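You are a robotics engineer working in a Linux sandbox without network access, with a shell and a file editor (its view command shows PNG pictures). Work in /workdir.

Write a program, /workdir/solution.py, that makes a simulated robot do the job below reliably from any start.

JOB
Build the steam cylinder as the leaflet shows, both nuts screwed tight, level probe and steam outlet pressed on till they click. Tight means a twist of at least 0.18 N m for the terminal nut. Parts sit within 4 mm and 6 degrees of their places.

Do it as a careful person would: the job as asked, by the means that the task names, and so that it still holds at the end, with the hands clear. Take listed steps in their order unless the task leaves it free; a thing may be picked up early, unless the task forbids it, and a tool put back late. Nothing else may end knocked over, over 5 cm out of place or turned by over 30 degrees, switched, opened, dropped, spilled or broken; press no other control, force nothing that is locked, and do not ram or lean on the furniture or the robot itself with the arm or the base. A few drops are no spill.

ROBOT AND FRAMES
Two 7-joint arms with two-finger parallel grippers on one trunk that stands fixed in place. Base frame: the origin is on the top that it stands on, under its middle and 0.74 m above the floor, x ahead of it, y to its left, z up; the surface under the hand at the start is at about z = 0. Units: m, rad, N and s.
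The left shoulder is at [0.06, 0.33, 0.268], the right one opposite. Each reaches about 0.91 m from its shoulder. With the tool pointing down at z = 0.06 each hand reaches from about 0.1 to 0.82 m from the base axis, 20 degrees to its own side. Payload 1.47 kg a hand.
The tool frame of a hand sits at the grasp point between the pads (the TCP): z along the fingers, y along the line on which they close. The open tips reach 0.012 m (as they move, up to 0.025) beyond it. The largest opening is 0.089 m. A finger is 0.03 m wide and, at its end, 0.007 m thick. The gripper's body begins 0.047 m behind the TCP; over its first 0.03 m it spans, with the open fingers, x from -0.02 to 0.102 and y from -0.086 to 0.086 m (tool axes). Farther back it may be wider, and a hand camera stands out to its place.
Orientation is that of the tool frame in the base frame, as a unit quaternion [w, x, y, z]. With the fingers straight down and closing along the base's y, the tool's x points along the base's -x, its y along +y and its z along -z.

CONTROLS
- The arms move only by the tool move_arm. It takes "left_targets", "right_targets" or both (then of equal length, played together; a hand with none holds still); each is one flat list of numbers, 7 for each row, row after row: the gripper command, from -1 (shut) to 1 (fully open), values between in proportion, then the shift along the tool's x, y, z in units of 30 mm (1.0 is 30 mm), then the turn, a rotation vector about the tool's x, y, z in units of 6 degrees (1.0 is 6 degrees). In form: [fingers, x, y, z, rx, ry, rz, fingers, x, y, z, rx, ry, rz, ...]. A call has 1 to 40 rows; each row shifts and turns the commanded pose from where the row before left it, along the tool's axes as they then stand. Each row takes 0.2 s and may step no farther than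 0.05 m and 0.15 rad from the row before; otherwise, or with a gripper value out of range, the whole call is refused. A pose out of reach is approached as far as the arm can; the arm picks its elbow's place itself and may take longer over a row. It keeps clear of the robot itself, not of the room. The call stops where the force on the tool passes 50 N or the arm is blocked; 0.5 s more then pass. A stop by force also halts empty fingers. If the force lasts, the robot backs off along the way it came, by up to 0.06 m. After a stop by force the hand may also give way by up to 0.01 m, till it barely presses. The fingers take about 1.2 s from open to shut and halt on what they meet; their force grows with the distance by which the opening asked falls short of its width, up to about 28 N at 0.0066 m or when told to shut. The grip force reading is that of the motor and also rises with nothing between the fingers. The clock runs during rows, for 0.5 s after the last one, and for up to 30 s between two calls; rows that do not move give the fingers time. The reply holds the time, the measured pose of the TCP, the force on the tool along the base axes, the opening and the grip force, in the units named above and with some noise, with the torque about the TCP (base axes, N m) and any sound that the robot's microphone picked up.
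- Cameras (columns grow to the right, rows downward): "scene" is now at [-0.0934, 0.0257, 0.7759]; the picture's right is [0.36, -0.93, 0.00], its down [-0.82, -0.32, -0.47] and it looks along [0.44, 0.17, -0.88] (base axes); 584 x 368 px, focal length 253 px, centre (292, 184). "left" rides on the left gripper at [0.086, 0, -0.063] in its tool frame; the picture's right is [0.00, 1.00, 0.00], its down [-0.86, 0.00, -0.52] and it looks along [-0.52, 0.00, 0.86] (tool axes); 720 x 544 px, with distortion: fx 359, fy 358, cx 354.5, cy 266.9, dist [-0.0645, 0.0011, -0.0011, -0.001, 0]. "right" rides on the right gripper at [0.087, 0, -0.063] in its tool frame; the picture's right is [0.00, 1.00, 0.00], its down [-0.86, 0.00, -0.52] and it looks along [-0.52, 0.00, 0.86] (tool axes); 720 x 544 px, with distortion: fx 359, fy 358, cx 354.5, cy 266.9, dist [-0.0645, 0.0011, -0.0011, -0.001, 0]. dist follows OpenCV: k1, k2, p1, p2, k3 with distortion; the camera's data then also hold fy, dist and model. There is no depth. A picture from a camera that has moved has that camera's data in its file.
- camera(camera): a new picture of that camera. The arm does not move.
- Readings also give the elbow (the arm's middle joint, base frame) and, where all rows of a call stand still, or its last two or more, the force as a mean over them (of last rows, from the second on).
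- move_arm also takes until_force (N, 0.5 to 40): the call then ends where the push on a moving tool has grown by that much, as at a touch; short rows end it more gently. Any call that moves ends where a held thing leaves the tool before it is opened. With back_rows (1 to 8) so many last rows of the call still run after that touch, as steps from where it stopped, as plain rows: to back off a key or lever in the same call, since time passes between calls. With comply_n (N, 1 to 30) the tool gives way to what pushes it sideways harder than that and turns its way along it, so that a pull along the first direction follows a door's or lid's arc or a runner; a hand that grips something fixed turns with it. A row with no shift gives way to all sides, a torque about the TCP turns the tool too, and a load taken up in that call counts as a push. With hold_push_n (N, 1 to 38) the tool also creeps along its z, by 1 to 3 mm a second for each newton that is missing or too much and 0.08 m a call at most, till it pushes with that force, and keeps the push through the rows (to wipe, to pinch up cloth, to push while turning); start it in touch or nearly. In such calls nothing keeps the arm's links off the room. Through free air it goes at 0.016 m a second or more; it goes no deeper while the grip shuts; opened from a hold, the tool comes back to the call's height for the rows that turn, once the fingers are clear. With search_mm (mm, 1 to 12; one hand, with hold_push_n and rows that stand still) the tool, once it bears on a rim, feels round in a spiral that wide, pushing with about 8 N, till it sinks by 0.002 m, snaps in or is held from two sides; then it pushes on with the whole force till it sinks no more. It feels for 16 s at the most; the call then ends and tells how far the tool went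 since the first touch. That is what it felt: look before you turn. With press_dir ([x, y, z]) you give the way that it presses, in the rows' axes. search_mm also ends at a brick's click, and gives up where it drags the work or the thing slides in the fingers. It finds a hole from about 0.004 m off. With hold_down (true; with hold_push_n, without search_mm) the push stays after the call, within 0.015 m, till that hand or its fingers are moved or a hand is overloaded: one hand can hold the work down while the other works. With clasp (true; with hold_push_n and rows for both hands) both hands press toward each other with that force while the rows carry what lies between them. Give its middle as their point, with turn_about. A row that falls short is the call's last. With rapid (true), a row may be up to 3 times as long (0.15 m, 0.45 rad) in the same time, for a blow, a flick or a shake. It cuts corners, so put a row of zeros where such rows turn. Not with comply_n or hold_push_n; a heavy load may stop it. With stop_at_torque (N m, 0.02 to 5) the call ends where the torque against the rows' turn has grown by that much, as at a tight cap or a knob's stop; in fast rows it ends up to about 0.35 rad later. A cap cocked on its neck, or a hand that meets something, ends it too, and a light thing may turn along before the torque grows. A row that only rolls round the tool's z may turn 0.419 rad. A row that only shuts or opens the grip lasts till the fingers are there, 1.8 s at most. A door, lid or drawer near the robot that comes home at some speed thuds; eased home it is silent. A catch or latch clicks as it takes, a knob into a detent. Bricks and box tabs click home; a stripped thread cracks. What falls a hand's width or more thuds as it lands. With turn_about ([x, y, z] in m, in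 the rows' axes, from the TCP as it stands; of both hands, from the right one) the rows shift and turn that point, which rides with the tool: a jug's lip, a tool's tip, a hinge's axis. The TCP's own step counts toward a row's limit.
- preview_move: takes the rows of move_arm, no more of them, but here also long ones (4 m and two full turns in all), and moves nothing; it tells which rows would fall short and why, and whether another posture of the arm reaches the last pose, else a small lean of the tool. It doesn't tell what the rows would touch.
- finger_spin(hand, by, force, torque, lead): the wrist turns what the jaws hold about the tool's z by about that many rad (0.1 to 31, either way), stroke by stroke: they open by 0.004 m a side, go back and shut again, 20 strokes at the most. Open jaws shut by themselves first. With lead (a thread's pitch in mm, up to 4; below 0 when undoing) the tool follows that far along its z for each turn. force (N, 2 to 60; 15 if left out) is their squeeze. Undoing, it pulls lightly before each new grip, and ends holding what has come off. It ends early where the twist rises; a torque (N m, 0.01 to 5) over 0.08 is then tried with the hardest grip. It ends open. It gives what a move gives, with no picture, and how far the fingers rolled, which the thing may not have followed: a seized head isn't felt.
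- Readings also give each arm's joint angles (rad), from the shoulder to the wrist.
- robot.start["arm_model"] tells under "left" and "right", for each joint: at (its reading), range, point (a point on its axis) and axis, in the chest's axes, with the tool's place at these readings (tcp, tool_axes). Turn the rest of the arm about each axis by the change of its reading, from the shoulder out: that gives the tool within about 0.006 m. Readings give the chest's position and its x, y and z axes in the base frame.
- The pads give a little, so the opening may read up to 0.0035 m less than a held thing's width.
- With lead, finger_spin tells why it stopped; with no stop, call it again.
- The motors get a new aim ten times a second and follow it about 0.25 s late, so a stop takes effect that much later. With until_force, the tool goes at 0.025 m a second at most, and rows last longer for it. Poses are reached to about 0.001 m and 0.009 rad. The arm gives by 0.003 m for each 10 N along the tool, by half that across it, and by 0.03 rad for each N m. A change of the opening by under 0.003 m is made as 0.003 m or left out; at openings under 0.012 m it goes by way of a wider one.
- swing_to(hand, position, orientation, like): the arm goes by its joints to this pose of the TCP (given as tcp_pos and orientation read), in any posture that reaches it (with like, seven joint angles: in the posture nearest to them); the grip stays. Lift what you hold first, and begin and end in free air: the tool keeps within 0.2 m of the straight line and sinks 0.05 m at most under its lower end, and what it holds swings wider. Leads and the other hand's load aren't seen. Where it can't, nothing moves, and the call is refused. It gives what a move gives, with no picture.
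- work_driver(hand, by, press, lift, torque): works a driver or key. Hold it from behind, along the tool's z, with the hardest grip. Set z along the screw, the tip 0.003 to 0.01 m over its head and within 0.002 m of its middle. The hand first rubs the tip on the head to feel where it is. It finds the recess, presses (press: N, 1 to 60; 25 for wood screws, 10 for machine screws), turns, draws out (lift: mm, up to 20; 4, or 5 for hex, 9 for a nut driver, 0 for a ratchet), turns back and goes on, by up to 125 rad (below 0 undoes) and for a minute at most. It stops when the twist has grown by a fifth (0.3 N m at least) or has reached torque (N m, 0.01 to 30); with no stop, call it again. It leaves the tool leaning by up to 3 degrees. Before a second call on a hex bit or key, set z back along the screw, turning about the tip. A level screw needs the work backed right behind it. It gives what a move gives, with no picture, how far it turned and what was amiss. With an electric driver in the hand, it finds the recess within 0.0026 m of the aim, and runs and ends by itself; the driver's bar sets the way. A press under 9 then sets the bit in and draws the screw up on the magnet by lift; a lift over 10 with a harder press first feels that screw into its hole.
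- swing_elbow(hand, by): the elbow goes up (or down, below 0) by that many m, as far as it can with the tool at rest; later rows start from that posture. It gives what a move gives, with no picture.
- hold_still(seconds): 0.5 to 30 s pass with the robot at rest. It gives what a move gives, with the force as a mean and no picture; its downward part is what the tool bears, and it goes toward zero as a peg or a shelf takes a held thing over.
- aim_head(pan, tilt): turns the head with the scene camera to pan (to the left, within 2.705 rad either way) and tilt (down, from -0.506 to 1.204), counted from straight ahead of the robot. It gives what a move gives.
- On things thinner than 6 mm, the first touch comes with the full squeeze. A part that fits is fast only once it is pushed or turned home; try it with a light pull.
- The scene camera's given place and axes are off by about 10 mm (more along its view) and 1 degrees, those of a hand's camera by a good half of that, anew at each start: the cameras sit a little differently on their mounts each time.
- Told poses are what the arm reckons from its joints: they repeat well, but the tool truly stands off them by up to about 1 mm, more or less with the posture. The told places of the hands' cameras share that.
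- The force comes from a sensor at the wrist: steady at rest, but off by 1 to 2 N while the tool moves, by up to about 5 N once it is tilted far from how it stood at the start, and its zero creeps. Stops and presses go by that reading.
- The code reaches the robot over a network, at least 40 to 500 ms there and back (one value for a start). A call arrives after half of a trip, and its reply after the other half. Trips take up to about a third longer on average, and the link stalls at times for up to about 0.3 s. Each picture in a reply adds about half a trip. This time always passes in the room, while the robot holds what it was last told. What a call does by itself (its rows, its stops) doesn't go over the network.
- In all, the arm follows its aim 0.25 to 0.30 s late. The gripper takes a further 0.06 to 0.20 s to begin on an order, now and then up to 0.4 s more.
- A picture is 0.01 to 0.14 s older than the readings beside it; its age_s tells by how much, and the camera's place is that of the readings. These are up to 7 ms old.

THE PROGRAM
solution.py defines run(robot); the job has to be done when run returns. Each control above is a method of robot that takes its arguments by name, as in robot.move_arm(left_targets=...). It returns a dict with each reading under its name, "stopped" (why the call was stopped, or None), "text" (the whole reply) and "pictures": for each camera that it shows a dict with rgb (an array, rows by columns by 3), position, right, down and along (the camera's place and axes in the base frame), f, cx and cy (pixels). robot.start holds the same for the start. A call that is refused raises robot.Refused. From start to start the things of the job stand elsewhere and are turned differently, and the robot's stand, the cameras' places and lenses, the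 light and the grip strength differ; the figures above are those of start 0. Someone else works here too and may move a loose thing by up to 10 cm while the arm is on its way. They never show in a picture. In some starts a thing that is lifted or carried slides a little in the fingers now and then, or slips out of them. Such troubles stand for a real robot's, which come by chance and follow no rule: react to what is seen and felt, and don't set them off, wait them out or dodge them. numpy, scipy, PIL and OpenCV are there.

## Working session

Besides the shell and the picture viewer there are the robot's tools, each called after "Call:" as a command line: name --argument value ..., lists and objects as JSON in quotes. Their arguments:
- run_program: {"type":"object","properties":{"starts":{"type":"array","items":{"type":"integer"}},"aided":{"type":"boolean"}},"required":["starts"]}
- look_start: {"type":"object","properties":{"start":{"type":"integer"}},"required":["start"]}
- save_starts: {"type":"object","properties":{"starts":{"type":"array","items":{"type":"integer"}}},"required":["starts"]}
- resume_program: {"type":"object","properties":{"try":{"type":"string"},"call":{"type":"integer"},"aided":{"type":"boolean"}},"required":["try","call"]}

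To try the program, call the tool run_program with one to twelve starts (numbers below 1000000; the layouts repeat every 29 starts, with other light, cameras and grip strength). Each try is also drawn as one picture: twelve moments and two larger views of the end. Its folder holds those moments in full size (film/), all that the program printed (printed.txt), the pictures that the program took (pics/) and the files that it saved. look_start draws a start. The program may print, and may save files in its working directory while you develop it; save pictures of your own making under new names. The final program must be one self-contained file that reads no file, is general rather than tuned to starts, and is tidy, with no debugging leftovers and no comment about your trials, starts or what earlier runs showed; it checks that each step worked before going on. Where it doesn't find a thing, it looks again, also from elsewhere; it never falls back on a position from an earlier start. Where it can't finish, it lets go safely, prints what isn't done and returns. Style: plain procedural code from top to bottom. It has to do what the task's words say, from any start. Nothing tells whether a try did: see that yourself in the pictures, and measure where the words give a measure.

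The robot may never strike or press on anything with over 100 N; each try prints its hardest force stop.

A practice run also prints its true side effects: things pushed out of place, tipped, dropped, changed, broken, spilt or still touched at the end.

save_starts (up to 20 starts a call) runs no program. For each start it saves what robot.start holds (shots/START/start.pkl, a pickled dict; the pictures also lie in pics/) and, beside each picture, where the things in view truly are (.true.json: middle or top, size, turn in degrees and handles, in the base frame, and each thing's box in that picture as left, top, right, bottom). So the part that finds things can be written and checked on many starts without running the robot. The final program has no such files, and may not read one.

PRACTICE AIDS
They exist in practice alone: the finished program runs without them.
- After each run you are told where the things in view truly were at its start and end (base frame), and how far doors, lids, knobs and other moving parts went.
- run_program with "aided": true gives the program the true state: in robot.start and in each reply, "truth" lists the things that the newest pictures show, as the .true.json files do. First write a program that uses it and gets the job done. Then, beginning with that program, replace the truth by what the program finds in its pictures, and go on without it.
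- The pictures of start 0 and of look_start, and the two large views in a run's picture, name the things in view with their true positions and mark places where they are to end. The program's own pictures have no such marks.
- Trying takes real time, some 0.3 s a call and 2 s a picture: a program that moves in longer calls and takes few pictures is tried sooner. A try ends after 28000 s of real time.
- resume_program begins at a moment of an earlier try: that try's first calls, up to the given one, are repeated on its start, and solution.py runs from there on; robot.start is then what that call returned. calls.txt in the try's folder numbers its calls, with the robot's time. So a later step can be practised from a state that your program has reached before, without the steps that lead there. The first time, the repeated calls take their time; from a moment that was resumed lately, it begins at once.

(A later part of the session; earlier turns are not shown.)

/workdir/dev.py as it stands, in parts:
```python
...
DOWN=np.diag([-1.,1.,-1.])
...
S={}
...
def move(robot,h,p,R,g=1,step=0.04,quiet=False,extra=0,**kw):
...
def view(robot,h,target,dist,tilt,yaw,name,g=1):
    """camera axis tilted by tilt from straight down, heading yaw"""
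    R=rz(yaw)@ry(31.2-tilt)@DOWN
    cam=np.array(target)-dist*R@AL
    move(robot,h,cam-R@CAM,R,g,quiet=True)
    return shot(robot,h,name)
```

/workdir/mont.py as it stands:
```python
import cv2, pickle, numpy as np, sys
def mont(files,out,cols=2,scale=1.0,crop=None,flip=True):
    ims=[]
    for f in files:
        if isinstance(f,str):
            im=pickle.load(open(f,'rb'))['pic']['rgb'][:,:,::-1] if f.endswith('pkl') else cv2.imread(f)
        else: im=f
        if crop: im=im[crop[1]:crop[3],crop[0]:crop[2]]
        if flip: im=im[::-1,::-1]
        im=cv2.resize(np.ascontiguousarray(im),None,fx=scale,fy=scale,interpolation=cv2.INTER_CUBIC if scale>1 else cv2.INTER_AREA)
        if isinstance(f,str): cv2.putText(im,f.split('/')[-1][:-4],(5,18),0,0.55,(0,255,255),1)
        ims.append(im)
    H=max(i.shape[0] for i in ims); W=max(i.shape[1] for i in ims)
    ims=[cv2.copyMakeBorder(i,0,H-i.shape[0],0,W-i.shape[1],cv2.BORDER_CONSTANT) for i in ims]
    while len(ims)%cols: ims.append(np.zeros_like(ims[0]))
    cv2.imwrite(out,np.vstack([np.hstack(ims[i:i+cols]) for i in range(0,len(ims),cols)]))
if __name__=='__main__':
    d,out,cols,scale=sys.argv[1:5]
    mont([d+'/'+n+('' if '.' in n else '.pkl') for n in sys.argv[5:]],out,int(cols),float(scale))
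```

View /workdir/v/a.png

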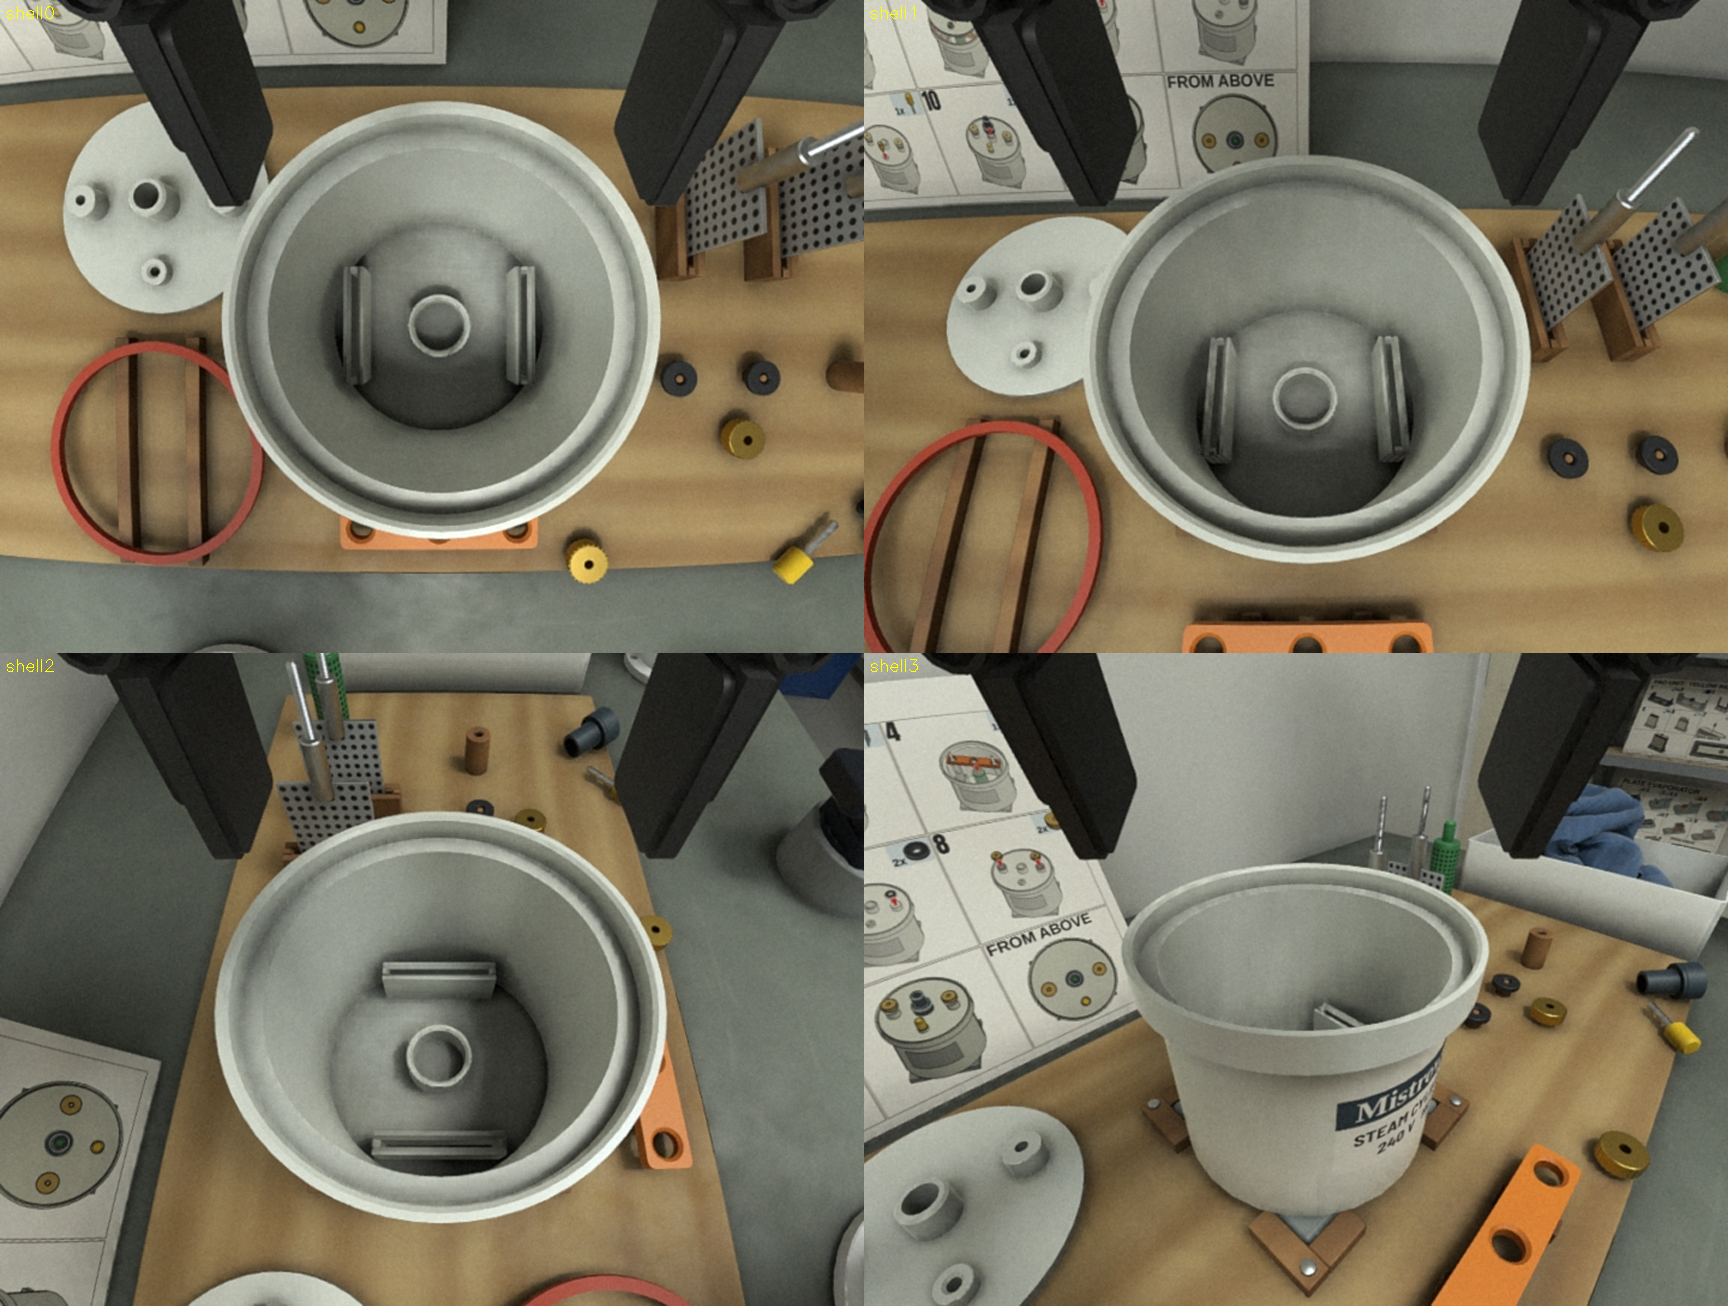

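View /workdir/v/b.png

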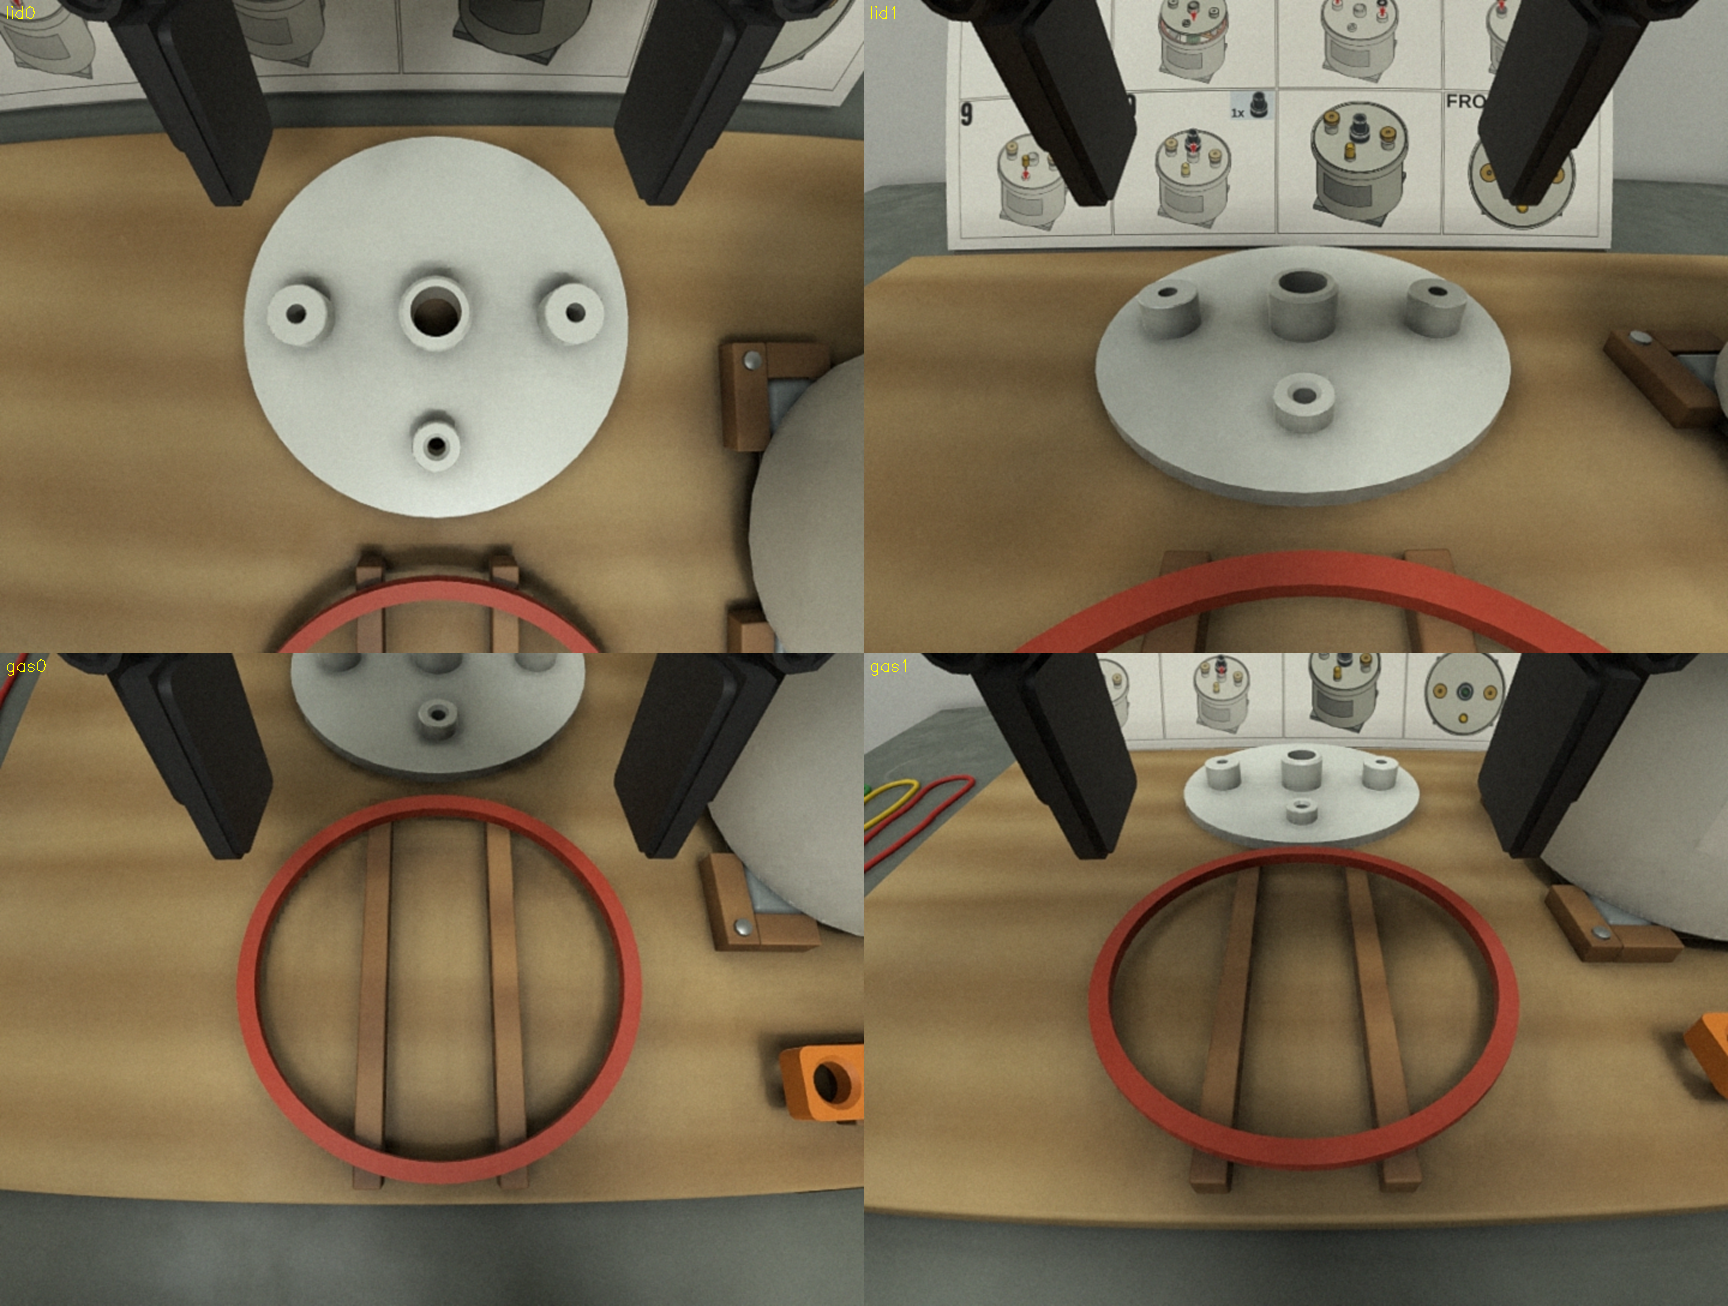

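```bash
cd /workdir; python3 mont.py runs/005_start0 v/a.png 2 1.2 bar1 el0 el1 el2; python3 mont.py runs/005_start0 v/b.png 2 1.2 str wash probe probe2
```

```text
(no output)
```

View /workdir/v/a.png

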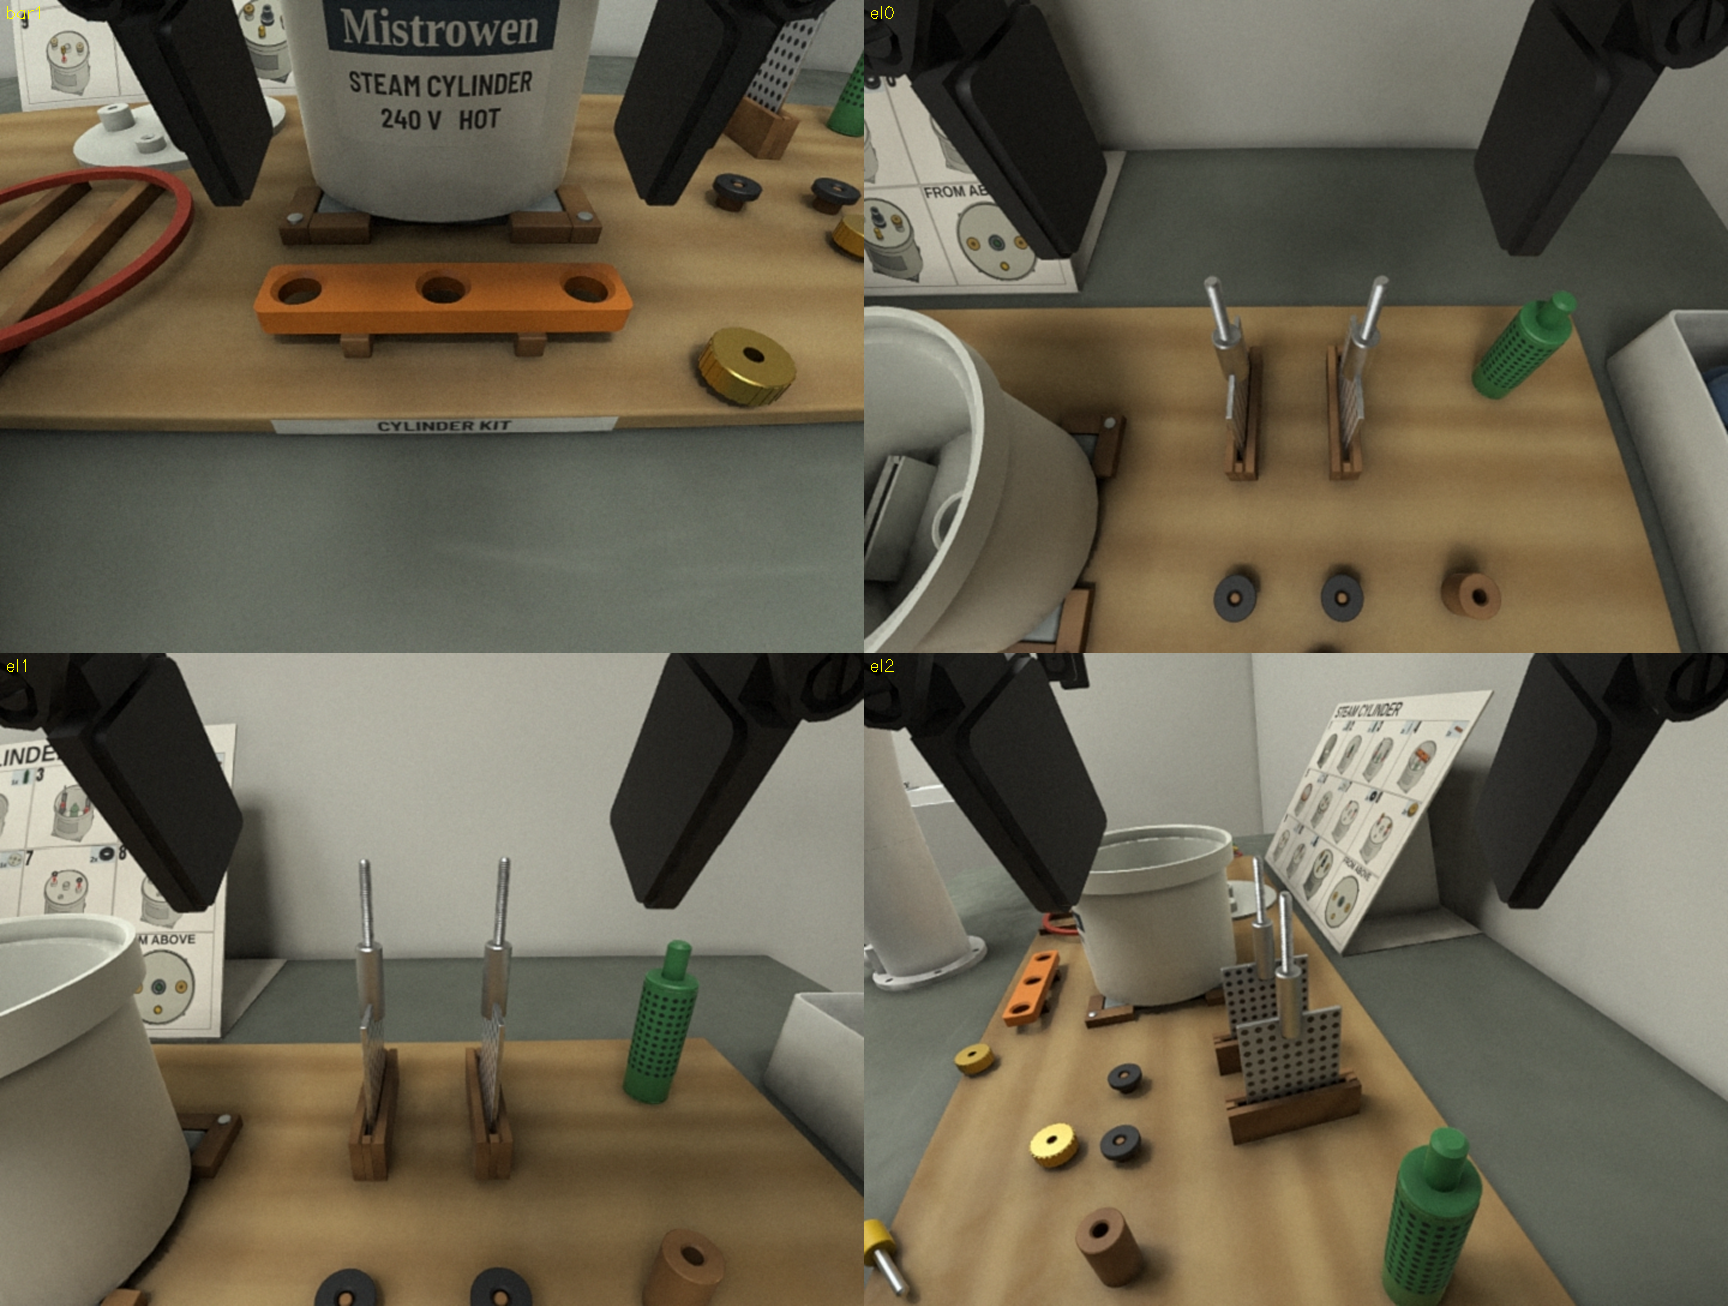

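View /workdir/v/b.png

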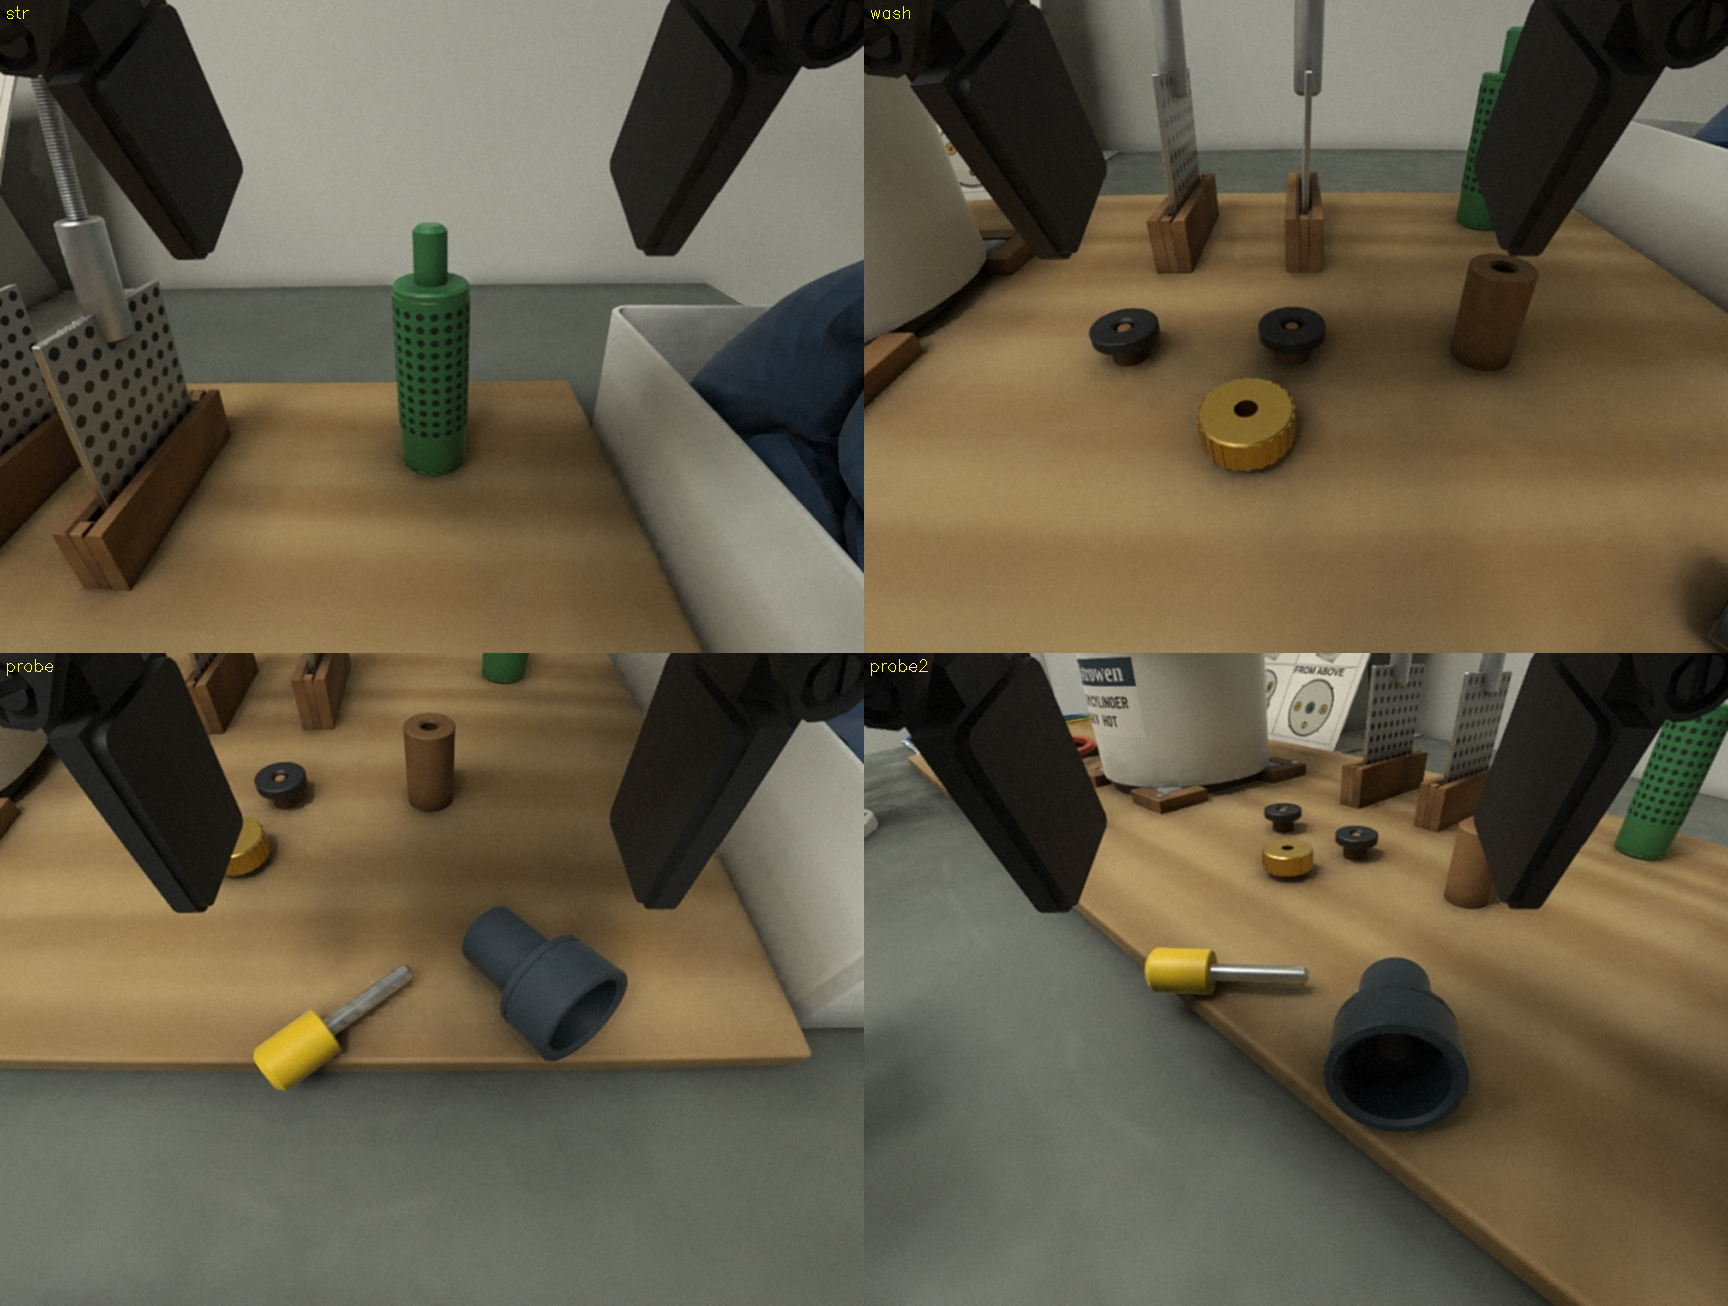

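```bash
cd /workdir; cat > solution.py <<'E'
import sys; sys.path.insert(0,'/workdir')
from dev import *
def things(r,name): 
    t=r['truth']; t=t['things'] if isinstance(t,dict) else t
    return [x for x in t if x['name']==name]
def run(robot):
    S['r']=robot.start
    L='left';R='right'
    move(robot,L,[0.3,0.45,0.3],DOWN,quiet=True)
    k=0
    for n in ['terminal nut','level probe','steam outlet','tall strainer']:
        for t in things(robot.start,n):
            c=t['centre']
            if t['tilt']==dict(t=0,l=90,s=101)[n[0]] : continue
            print(t)
            move(robot,R,[c[0],c[1]-0.05,0.25],DOWN,quiet=True)
            view(robot,R,c,0.15,25,0,'odd%d'%k); k+=1
            view(robot,R,c,0.13,55,70,'odd%d'%k); k+=1
            move(robot,R,[c[0],c[1]-0.05,0.25],DOWN,quiet=True)
E
```

```text
(no output)
```

Call:
run_program --starts '[4,11,1]' --aided true

```text
start 4: the program ran to its end; ended at 12 s after 7 calls; force stops 0; side effects: none; picture: runs/006_start4/film.png
truly, at the start (base frame, m): tall strainer middle [0.5, -0.022, 0.066], turned -155.0 degrees; electrode middle [0.43, 0.068, 0.092], turned -90.0 degrees; electrode middle [0.43, 0.003, 0.092], turned -90.0 degrees; spacer bar middle [0.225, 0.23, 0.027], turned -90.0 degrees; rim gasket middle [0.27, 0.42, 0.025], turned -90.0 degrees; cylinder lid middle [0.44, 0.42, 0.024], turned -90.0 degrees; sealing washer middle [0.32, 0.07, 0.024], turned -90.0 degrees; sealing washer middle [0.32, 0.01, 0.024], turned -90.0 degrees; terminal nut middle [0.212, 0.108, 0.019], turned -131.0 degrees; terminal nut middle [0.157, 0.004, 0.007], turned -44.0 degrees; level probe middle [0.295, -0.097, 0.02], turned 86.0 degrees; steam outlet middle [0.198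, -0.057, 0.027], turned 62.0 degrees; cylinder shell middle [0.355, 0.23, 0.081], turned -90.0 degrees; cylinder kit board middle [0.355, 0.23, 0.024], turned -90.0 degrees; cylinder leaflet middle [0.644, 0.403, 0.133], turned -89.0 degrees; blue work t-shirt middle [0.358, -0.308, 0.048], its own corners (two of the hem, then the upper outer ends) [[0.349, -0.215, 0.009], [0.377, -0.318, 0.006], [0.228, -0.227, 0.016], [0.417, -0.239, 0.005]], the middle of its top edge [0.326, -0.417, 0.009], 12% lying open
truly, at the end (base frame, m): tall strainer middle [0.5, -0.022, 0.066], turned -155.0 degrees; electrode middle [0.43, 0.068, 0.092], turned -90.0 degrees; electrode middle [0.43, 0.003, 0.092], turned -90.0 degrees; spacer bar middle [0.225, 0.23, 0.027], turned -90.0 degrees; rim gasket middle [0.27, 0.42, 0.025], turned -90.0 degrees; cylinder lid middle [0.44, 0.42, 0.024], turned -90.0 degrees; sealing washer middle [0.32, 0.07, 0.024], turned -90.0 degrees; sealing washer middle [0.32, 0.01, 0.024], turned -90.0 degrees; terminal nut middle [0.212, 0.108, 0.019], turned -131.0 degrees; terminal nut middle [0.157, 0.004, 0.007], turned -44.0 degrees; level probe middle [0.295, -0.097, 0.02], turned 86.0 degrees; steam outlet middle [0.204, -0.049, 0.027], turned 65.0 degrees; cylinder shell middle [0.355, 0.23, 0.081], turned -90.0 degrees; cylinder kit board middle [0.355, 0.23, 0.024], turned -90.0 degrees; red plug middle [0.224, 0.688, 0.007], turned -90.0 degrees; blue work t-shirt middle [0.358, -0.308, 0.048], its own corners (two of the hem, then the upper outer ends) [[0.349, -0.215, 0.009], [0.377, -0.318, 0.006], [0.228, -0.227, 0.016], [0.417, -0.239, 0.005]], the middle of its top edge [0.326, -0.417, 0.009], 12% lying open
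{'name': 'terminal nut', 'centre': [0.157, 0.004, 0.007], 'size': [0.026, 0.026, 0.014], 'yaw': -44.0, 'tilt': 180, 'foot_top_z': [0.0, 0.014]}

start 11: the program ran to its end; ended at 8 s after 7 calls; force stops 0; side effects: none; picture: runs/006_start11/film.png
truly, at the start (base frame, m): tall strainer middle [0.52, -0.15, 0.066], turned -167.0 degrees; electrode middle [0.43, -0.082, 0.092], turned -90.0 degrees; electrode middle [0.43, -0.147, 0.092], turned -90.0 degrees; spacer bar middle [0.225, 0.08, 0.027], turned -90.0 degrees; rim gasket middle [0.27, 0.27, 0.025], turned -90.0 degrees; cylinder lid middle [0.44, 0.27, 0.024], turned -90.0 degrees; sealing washer middle [0.32, -0.08, 0.024], turned -90.0 degrees; sealing washer middle [0.32, -0.14, 0.024], turned -90.0 degrees; terminal nut middle [0.177, -0.273, 0.012], turned -62.0 degrees; terminal nut middle [0.207, -0.063, 0.019], turned -117.0 degrees; level probe middle [0.254, -0.308, 0.02], turned 15.0 degrees; steam outlet middle [0.245, -0.247, 0.027], turned 143.0 degrees; cylinder shell middle [0.355, 0.08, 0.081], turned -90.0 degrees; cylinder kit board middle [0.355, 0.08, 0.024], turned -90.0 degrees; cylinder leaflet middle [0.637, 0.295, 0.133], turned -90.0 degrees; blue work t-shirt middle [0.358, -0.458, 0.048], its own corners (two of the hem, then the upper outer ends) [[0.349, -0.365, 0.009], [0.377, -0.469, 0.006], [0.228, -0.378, 0.016], [0.417, -0.389, 0.005]], the middle of its top edge [0.325, -0.567, 0.009], 12% lying open
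truly, at the end (base frame, m): tall strainer middle [0.52, -0.15, 0.066], turned -167.0 degrees; electrode middle [0.43, -0.082, 0.092], turned -90.0 degrees; electrode middle [0.43, -0.147, 0.092], turned -90.0 degrees; spacer bar middle [0.225, 0.08, 0.027], turned -90.0 degrees; rim gasket middle [0.27, 0.27, 0.025], turned -90.0 degrees; cylinder lid middle [0.44, 0.27, 0.024], turned -90.0 degrees; sealing washer middle [0.32, -0.08, 0.024], turned -90.0 degrees; sealing washer middle [0.32, -0.14, 0.024], turned -90.0 degrees; terminal nut middle [0.177, -0.273, 0.012], turned -62.0 degrees; terminal nut middle [0.207, -0.063, 0.019], turned -117.0 degrees; level probe middle [0.254, -0.308, 0.02], turned 15.0 degrees; steam outlet middle [0.245, -0.247, 0.027], turned 143.0 degrees; blue work t-shirt middle [0.358, -0.458, 0.048], its own corners (two of the hem, then the upper outer ends) [[0.349, -0.365, 0.009], [0.377, -0.469, 0.006], [0.228, -0.378, 0.016], [0.417, -0.389, 0.005]], the middle of its top edge [0.325, -0.567, 0.009], 12% lying open; white laundry tote middle [0.335, -0.466, 0.038], turned -180.0 degrees; red plug middle [0.224, 0.562, 0.007], turned -90.0 degrees; red lead middle [0.381, 0.55, 0.003]
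{'name': 'terminal nut', 'centre': [0.177, -0.273, 0.012], 'size': [0.026, 0.026, 0.014], 'yaw': -62.0, 'tilt': 61, 'foot_top_z': [-0.007, 0.032]}

start 1: the program ran to its end; ended at 11 s after 7 calls; force stops 0; side effects: none; picture: runs/006_start1/film.png
truly, at the start (base frame, m): tall strainer middle [0.459, 0.012, 0.066], turned 2.0 degrees; electrode middle [0.43, -0.032, 0.092], turned -90.0 degrees; electrode middle [0.43, -0.097, 0.092], turned -90.0 degrees; spacer bar middle [0.225, 0.13, 0.027], turned -90.0 degrees; rim gasket middle [0.27, 0.32, 0.025], turned -90.0 degrees; cylinder lid middle [0.44, 0.32, 0.024], turned -90.0 degrees; sealing washer middle [0.32, -0.03, 0.024], turned -90.0 degrees; sealing washer middle [0.32, -0.09, 0.024], turned -90.0 degrees; terminal nut middle [0.286, -0.208, 0.019], turned -99.0 degrees; terminal nut middle [0.174, 0.098, 0.013], turned 75.0 degrees; level probe middle [0.291, -0.264, 0.02], turned 64.0 degrees; steam outlet middle [0.195, -0.13, 0.027], turned -143.0 degrees; cylinder shell middle [0.355, 0.13, 0.081], turned -90.0 degrees; cylinder kit board middle [0.355, 0.13, 0.024], turned -90.0 degrees; cylinder leaflet middle [0.637, 0.345, 0.133], turned -90.0 degrees; blue work t-shirt middle [0.358, -0.408, 0.048], its own corners (two of the hem, then the upper outer ends) [[0.349, -0.315, 0.009], [0.377, -0.418, 0.006], [0.228, -0.327, 0.016], [0.417, -0.339, 0.005]], the middle of its top edge [0.326, -0.517, 0.009], 12% lying open
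truly, at the end (base frame, m): tall strainer middle [0.459, 0.012, 0.066], turned 2.0 degrees; electrode middle [0.43, -0.032, 0.092], turned -90.0 degrees; electrode middle [0.43, -0.097, 0.092], turned -90.0 degrees; spacer bar middle [0.225, 0.13, 0.027], turned -90.0 degrees; rim gasket middle [0.27, 0.32, 0.025], turned -90.0 degrees; cylinder lid middle [0.44, 0.32, 0.024], turned -90.0 degrees; sealing washer middle [0.32, -0.03, 0.024], turned -90.0 degrees; sealing washer middle [0.32, -0.09, 0.024], turned -90.0 degrees; terminal nut middle [0.286, -0.208, 0.019], turned -99.0 degrees; terminal nut middle [0.174, 0.098, 0.013], turned 75.0 degrees; level probe middle [0.291, -0.264, 0.02], turned 64.0 degrees; steam outlet middle [0.195, -0.13, 0.027], turned -143.0 degrees; cylinder shell middle [0.355, 0.13, 0.081], turned -90.0 degrees; cylinder kit board middle [0.355, 0.13, 0.024], turned -90.0 degrees; red plug middle [0.224, 0.588, 0.007], turned -90.0 degrees; red lead middle [0.381, 0.601, 0.003]
{'name': 'terminal nut', 'centre': [0.174, 0.098, 0.013], 'size': [0.026, 0.026, 0.014], 'yaw': 75.0, 'tilt': 90, 'foot_top_z': [-0.003, 0.029]}
```

```bash
cd /workdir; python3 -c "
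from mont import *
mont(['runs/006_start%d/odd%d.pkl'%(s,k) for k in (0,1) for s in (4,11,1)],'v/a.png',3,2.2,crop=(240,170,470,370))"
```

```text
(no output)
```

View /workdir/v/a.png

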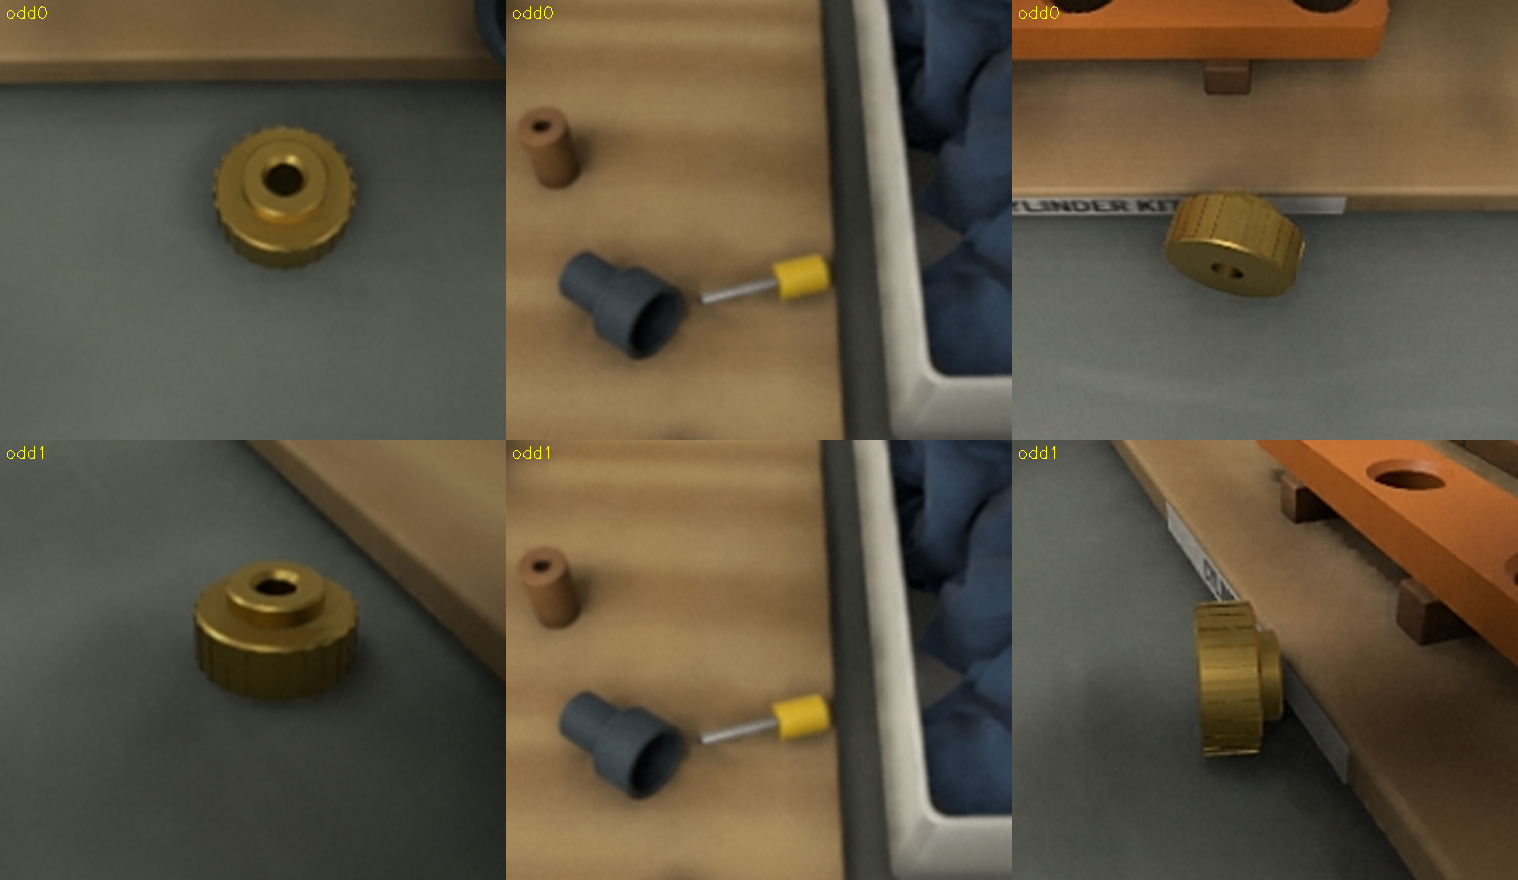

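```bash
cd /workdir; cat > meas.py <<'E'
import cv2, pickle, numpy as np
from scipy.spatial.transform import Rotation as Rot
from scipy.optimize import least_squares
from scipy.ndimage import map_coordinates
def load(f):
    p=pickle.load(open(f,'rb'))['pic']
    R=np.array([p['right'],p['down'],p['along']]).T
    R=Rot.from_matrix(R).as_matrix()
    return dict(im=cv2.GaussianBlur(p['rgb'].astype(np.float32),(0,0),0.7),rgb=p['rgb'],pos=np.array(p['position']),R=R,p=p)
def proj(v,P,c=np.zeros(6)):
    R=v['R']@Rot.from_rotvec(c[3:]).as_matrix(); pos=v['pos']+v['R']@c[:3]
    C=(P-pos)@R; x=C[:,0]/C[:,2]; y=C[:,1]/C[:,2]; p=v['p']
    k1,k2,p1,p2,k3=p['dist']; r2=x*x+y*y; k=1+k1*r2+k2*r2*r2
    return np.c_[p['f']*(x*k+2*p1*x*y+p2*(r2+2*x*x))+p['cx'],p['fy']*(y*k+p1*(r2+2*y*y)+2*p2*x*y)+p['cy']]
def ray(v,uv,c=np.zeros(6)):
    p=v['p'];K=np.array([[p['f'],0,p['cx']],[0,p['fy'],p['cy']],[0,0,1]])
    xy=cv2.undistortPoints(np.array(uv,float).reshape(-1,1,2),K,np.array(p['dist'])).reshape(-1,2)
    R=v['R']@Rot.from_rotvec(c[3:]).as_matrix(); pos=v['pos']+v['R']@c[:3]
    return pos,np.c_[xy,np.ones(len(xy))]@R.T
def circ(x,y,z,r,a0=0,a1=360,n=60):
    a=np.radians(np.linspace(a0,a1,n,endpoint=False))
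    return np.c_[x+r*np.cos(a),y+r*np.sin(a),z+0*a],np.c_[-np.sin(a),np.cos(a),0*a]
def edges(v,P,T,c,rad):
    u=proj(v,P,c); t=proj(v,P+1e-4*T,c)-u; t/=np.linalg.norm(t,axis=1)[:,None]; n=np.c_[-t[:,1],t[:,0]]
    s=np.arange(-rad-1,rad+1.01,0.25); Q=u[:,None]+s[None,:,None]*n[:,None]
    pr=np.stack([map_coordinates(v['im'][...,k],[Q[...,1],Q[...,0]],order=1,mode='nearest') for k in range(3)],-1)
    g=np.linalg.norm(pr[:,4:]-pr[:,:-4],axis=2); s=s[2:-2]
    i=np.argmax(g,1); ok=(i>0)&(i<len(s)-1)&(g.max(1)>4)&(u[:,0]>3)&(u[:,0]<716)&(u[:,1]>3)&(u[:,1]<540)
    i=np.clip(i,1,len(s)-2); k=np.arange(len(i)); a,b,d=g[k,i-1],g[k,i],g[k,i+1]
    off=s[i]+0.25*0.5*(a-d)/np.minimum(a-2*b+d,-1e-6)
    return u+off[:,None]*n,n,ok
def fit(curves,par,free,rads=(8,5,3,2,2),cal=None):
    """curves: list of (view, fn(par)->(P,T))"""
    par=dict(par); c=np.zeros(6) if cal is None else cal.copy()
    for rad in rads:
        obs=[edges(v,*fn(par),c,rad) for v,fn in curves]
        def res(x):
            q=dict(par); q.update(zip(free,x[:len(free)]/1000)); cc=x[len(free):]/1000 if cal is None else c
            return np.concatenate([((proj(v,fn(q)[0],cc)-e)*n).sum(1)[ok] for (v,fn),(e,n,ok) in zip(curves,obs)]+[cc*30])
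        x0=np.r_[[par[k] for k in free],c if cal is None else []]*1000
        r=least_squares(res,x0,loss='cauchy',f_scale=max(.4,rad/5))
        par.update(zip(free,r.x[:len(free)]/1000))
        if cal is None: c=r.x[len(free):]/1000
    print('med res',np.median(abs(r.fun)).round(3),'cal',(c*1000).round(2)); print({k:round(float(par[k])*1000,2) for k in free})
    return par,c
def draw(v,curves,par,c,scale=2,crop=None):
    im=cv2.resize(v['rgb'][:,:,::-1],None,fx=scale,fy=scale,interpolation=cv2.INTER_CUBIC)
    for w,fn in curves:
        if w is v:
            for u in proj(v,fn(par)[0],c): cv2.circle(im,tuple(int(round(((k+.5)*scale-.5)*16)) for k in u),14,(255,0,255),-1,cv2.LINE_AA,4)
    if crop: im=im[crop[1]*scale:crop[3]*scale,crop[0]*scale:crop[2]*scale]
    return im
E
cat > m1.py <<'E'
from meas import *
from mont import mont
V={n:load('runs/005_start0/'+n+'.pkl') for n in 'shell0 shell1 shell2 shell3 lid0 lid1 gas0 gas1 bar1'.split()}
par=dict(sx=.355,sy=.18,zr=.149,Ro=.0805,Ri=.0765,gx=.27,gy=.37,zg=.027,go=.0755,gi=.0675,lx=.44,ly=.37,zl=.018,lr=.0755,zs=.034,so=.020,si=.016, zf=.022,fr=.07,zle=.135,ler=.07)
cv=[]
for n in ['shell0','shell1','shell2']:
    cv.append((V[n],lambda q:circ(q['sx'],q['sy'],q['zr'],q['Ro'])))
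cv.append((V['gas0'],lambda q:circ(q['gx'],q['gy'],q['zg'],q['go'])))
cv.append((V['gas1'],lambda q:circ(q['gx'],q['gy'],q['zg'],q['go'],-100,100)))
cv.append((V['lid0'],lambda q:circ(q['lx'],q['ly'],q['zl'],q['lr'])))
cv.append((V['lid1'],lambda q:circ(q['lx'],q['ly'],q['zl'],q['lr'],-100,100)))
par,c=fit(cv,par,[],rads=(20,12,8,4))
par,c=fit(cv,par,['Ro','go','lr','zl'],rads=(20,12,8,4,2,2))
for n in ['shell0','shell1','shell2']:
    cv.append((V[n],lambda q:circ(q['sx'],q['sy'],q['zr'],q['Ri'])))
    cv.append((V[n],lambda q:circ(q['sx'],q['sy'],q['zs'],q['so'])))
    cv.append((V[n],lambda q:circ(q['sx'],q['sy'],q['zle'],q['ler'])))
    cv.append((V[n],lambda q:circ(q['sx'],q['sy'],q['zf'],q['fr'])))
np.save('calL0.npy',c)
mont([draw(V[n],cv,par,c,2,(150,60,560,480)) for n in ['shell0','shell2']],'v/a.png',2)
E
python3 m1.py
```

```text
med res 0.782 cal [  1.95  -9.55   5.26 -21.7  -10.18  -4.55]
{}
med res 0.408 cal [  0.14 -10.04 -19.18 -16.33  -0.28  -5.16]
{'Ro': 93.32, 'go': 79.04, 'lr': 87.35, 'zl': 16.85}
```

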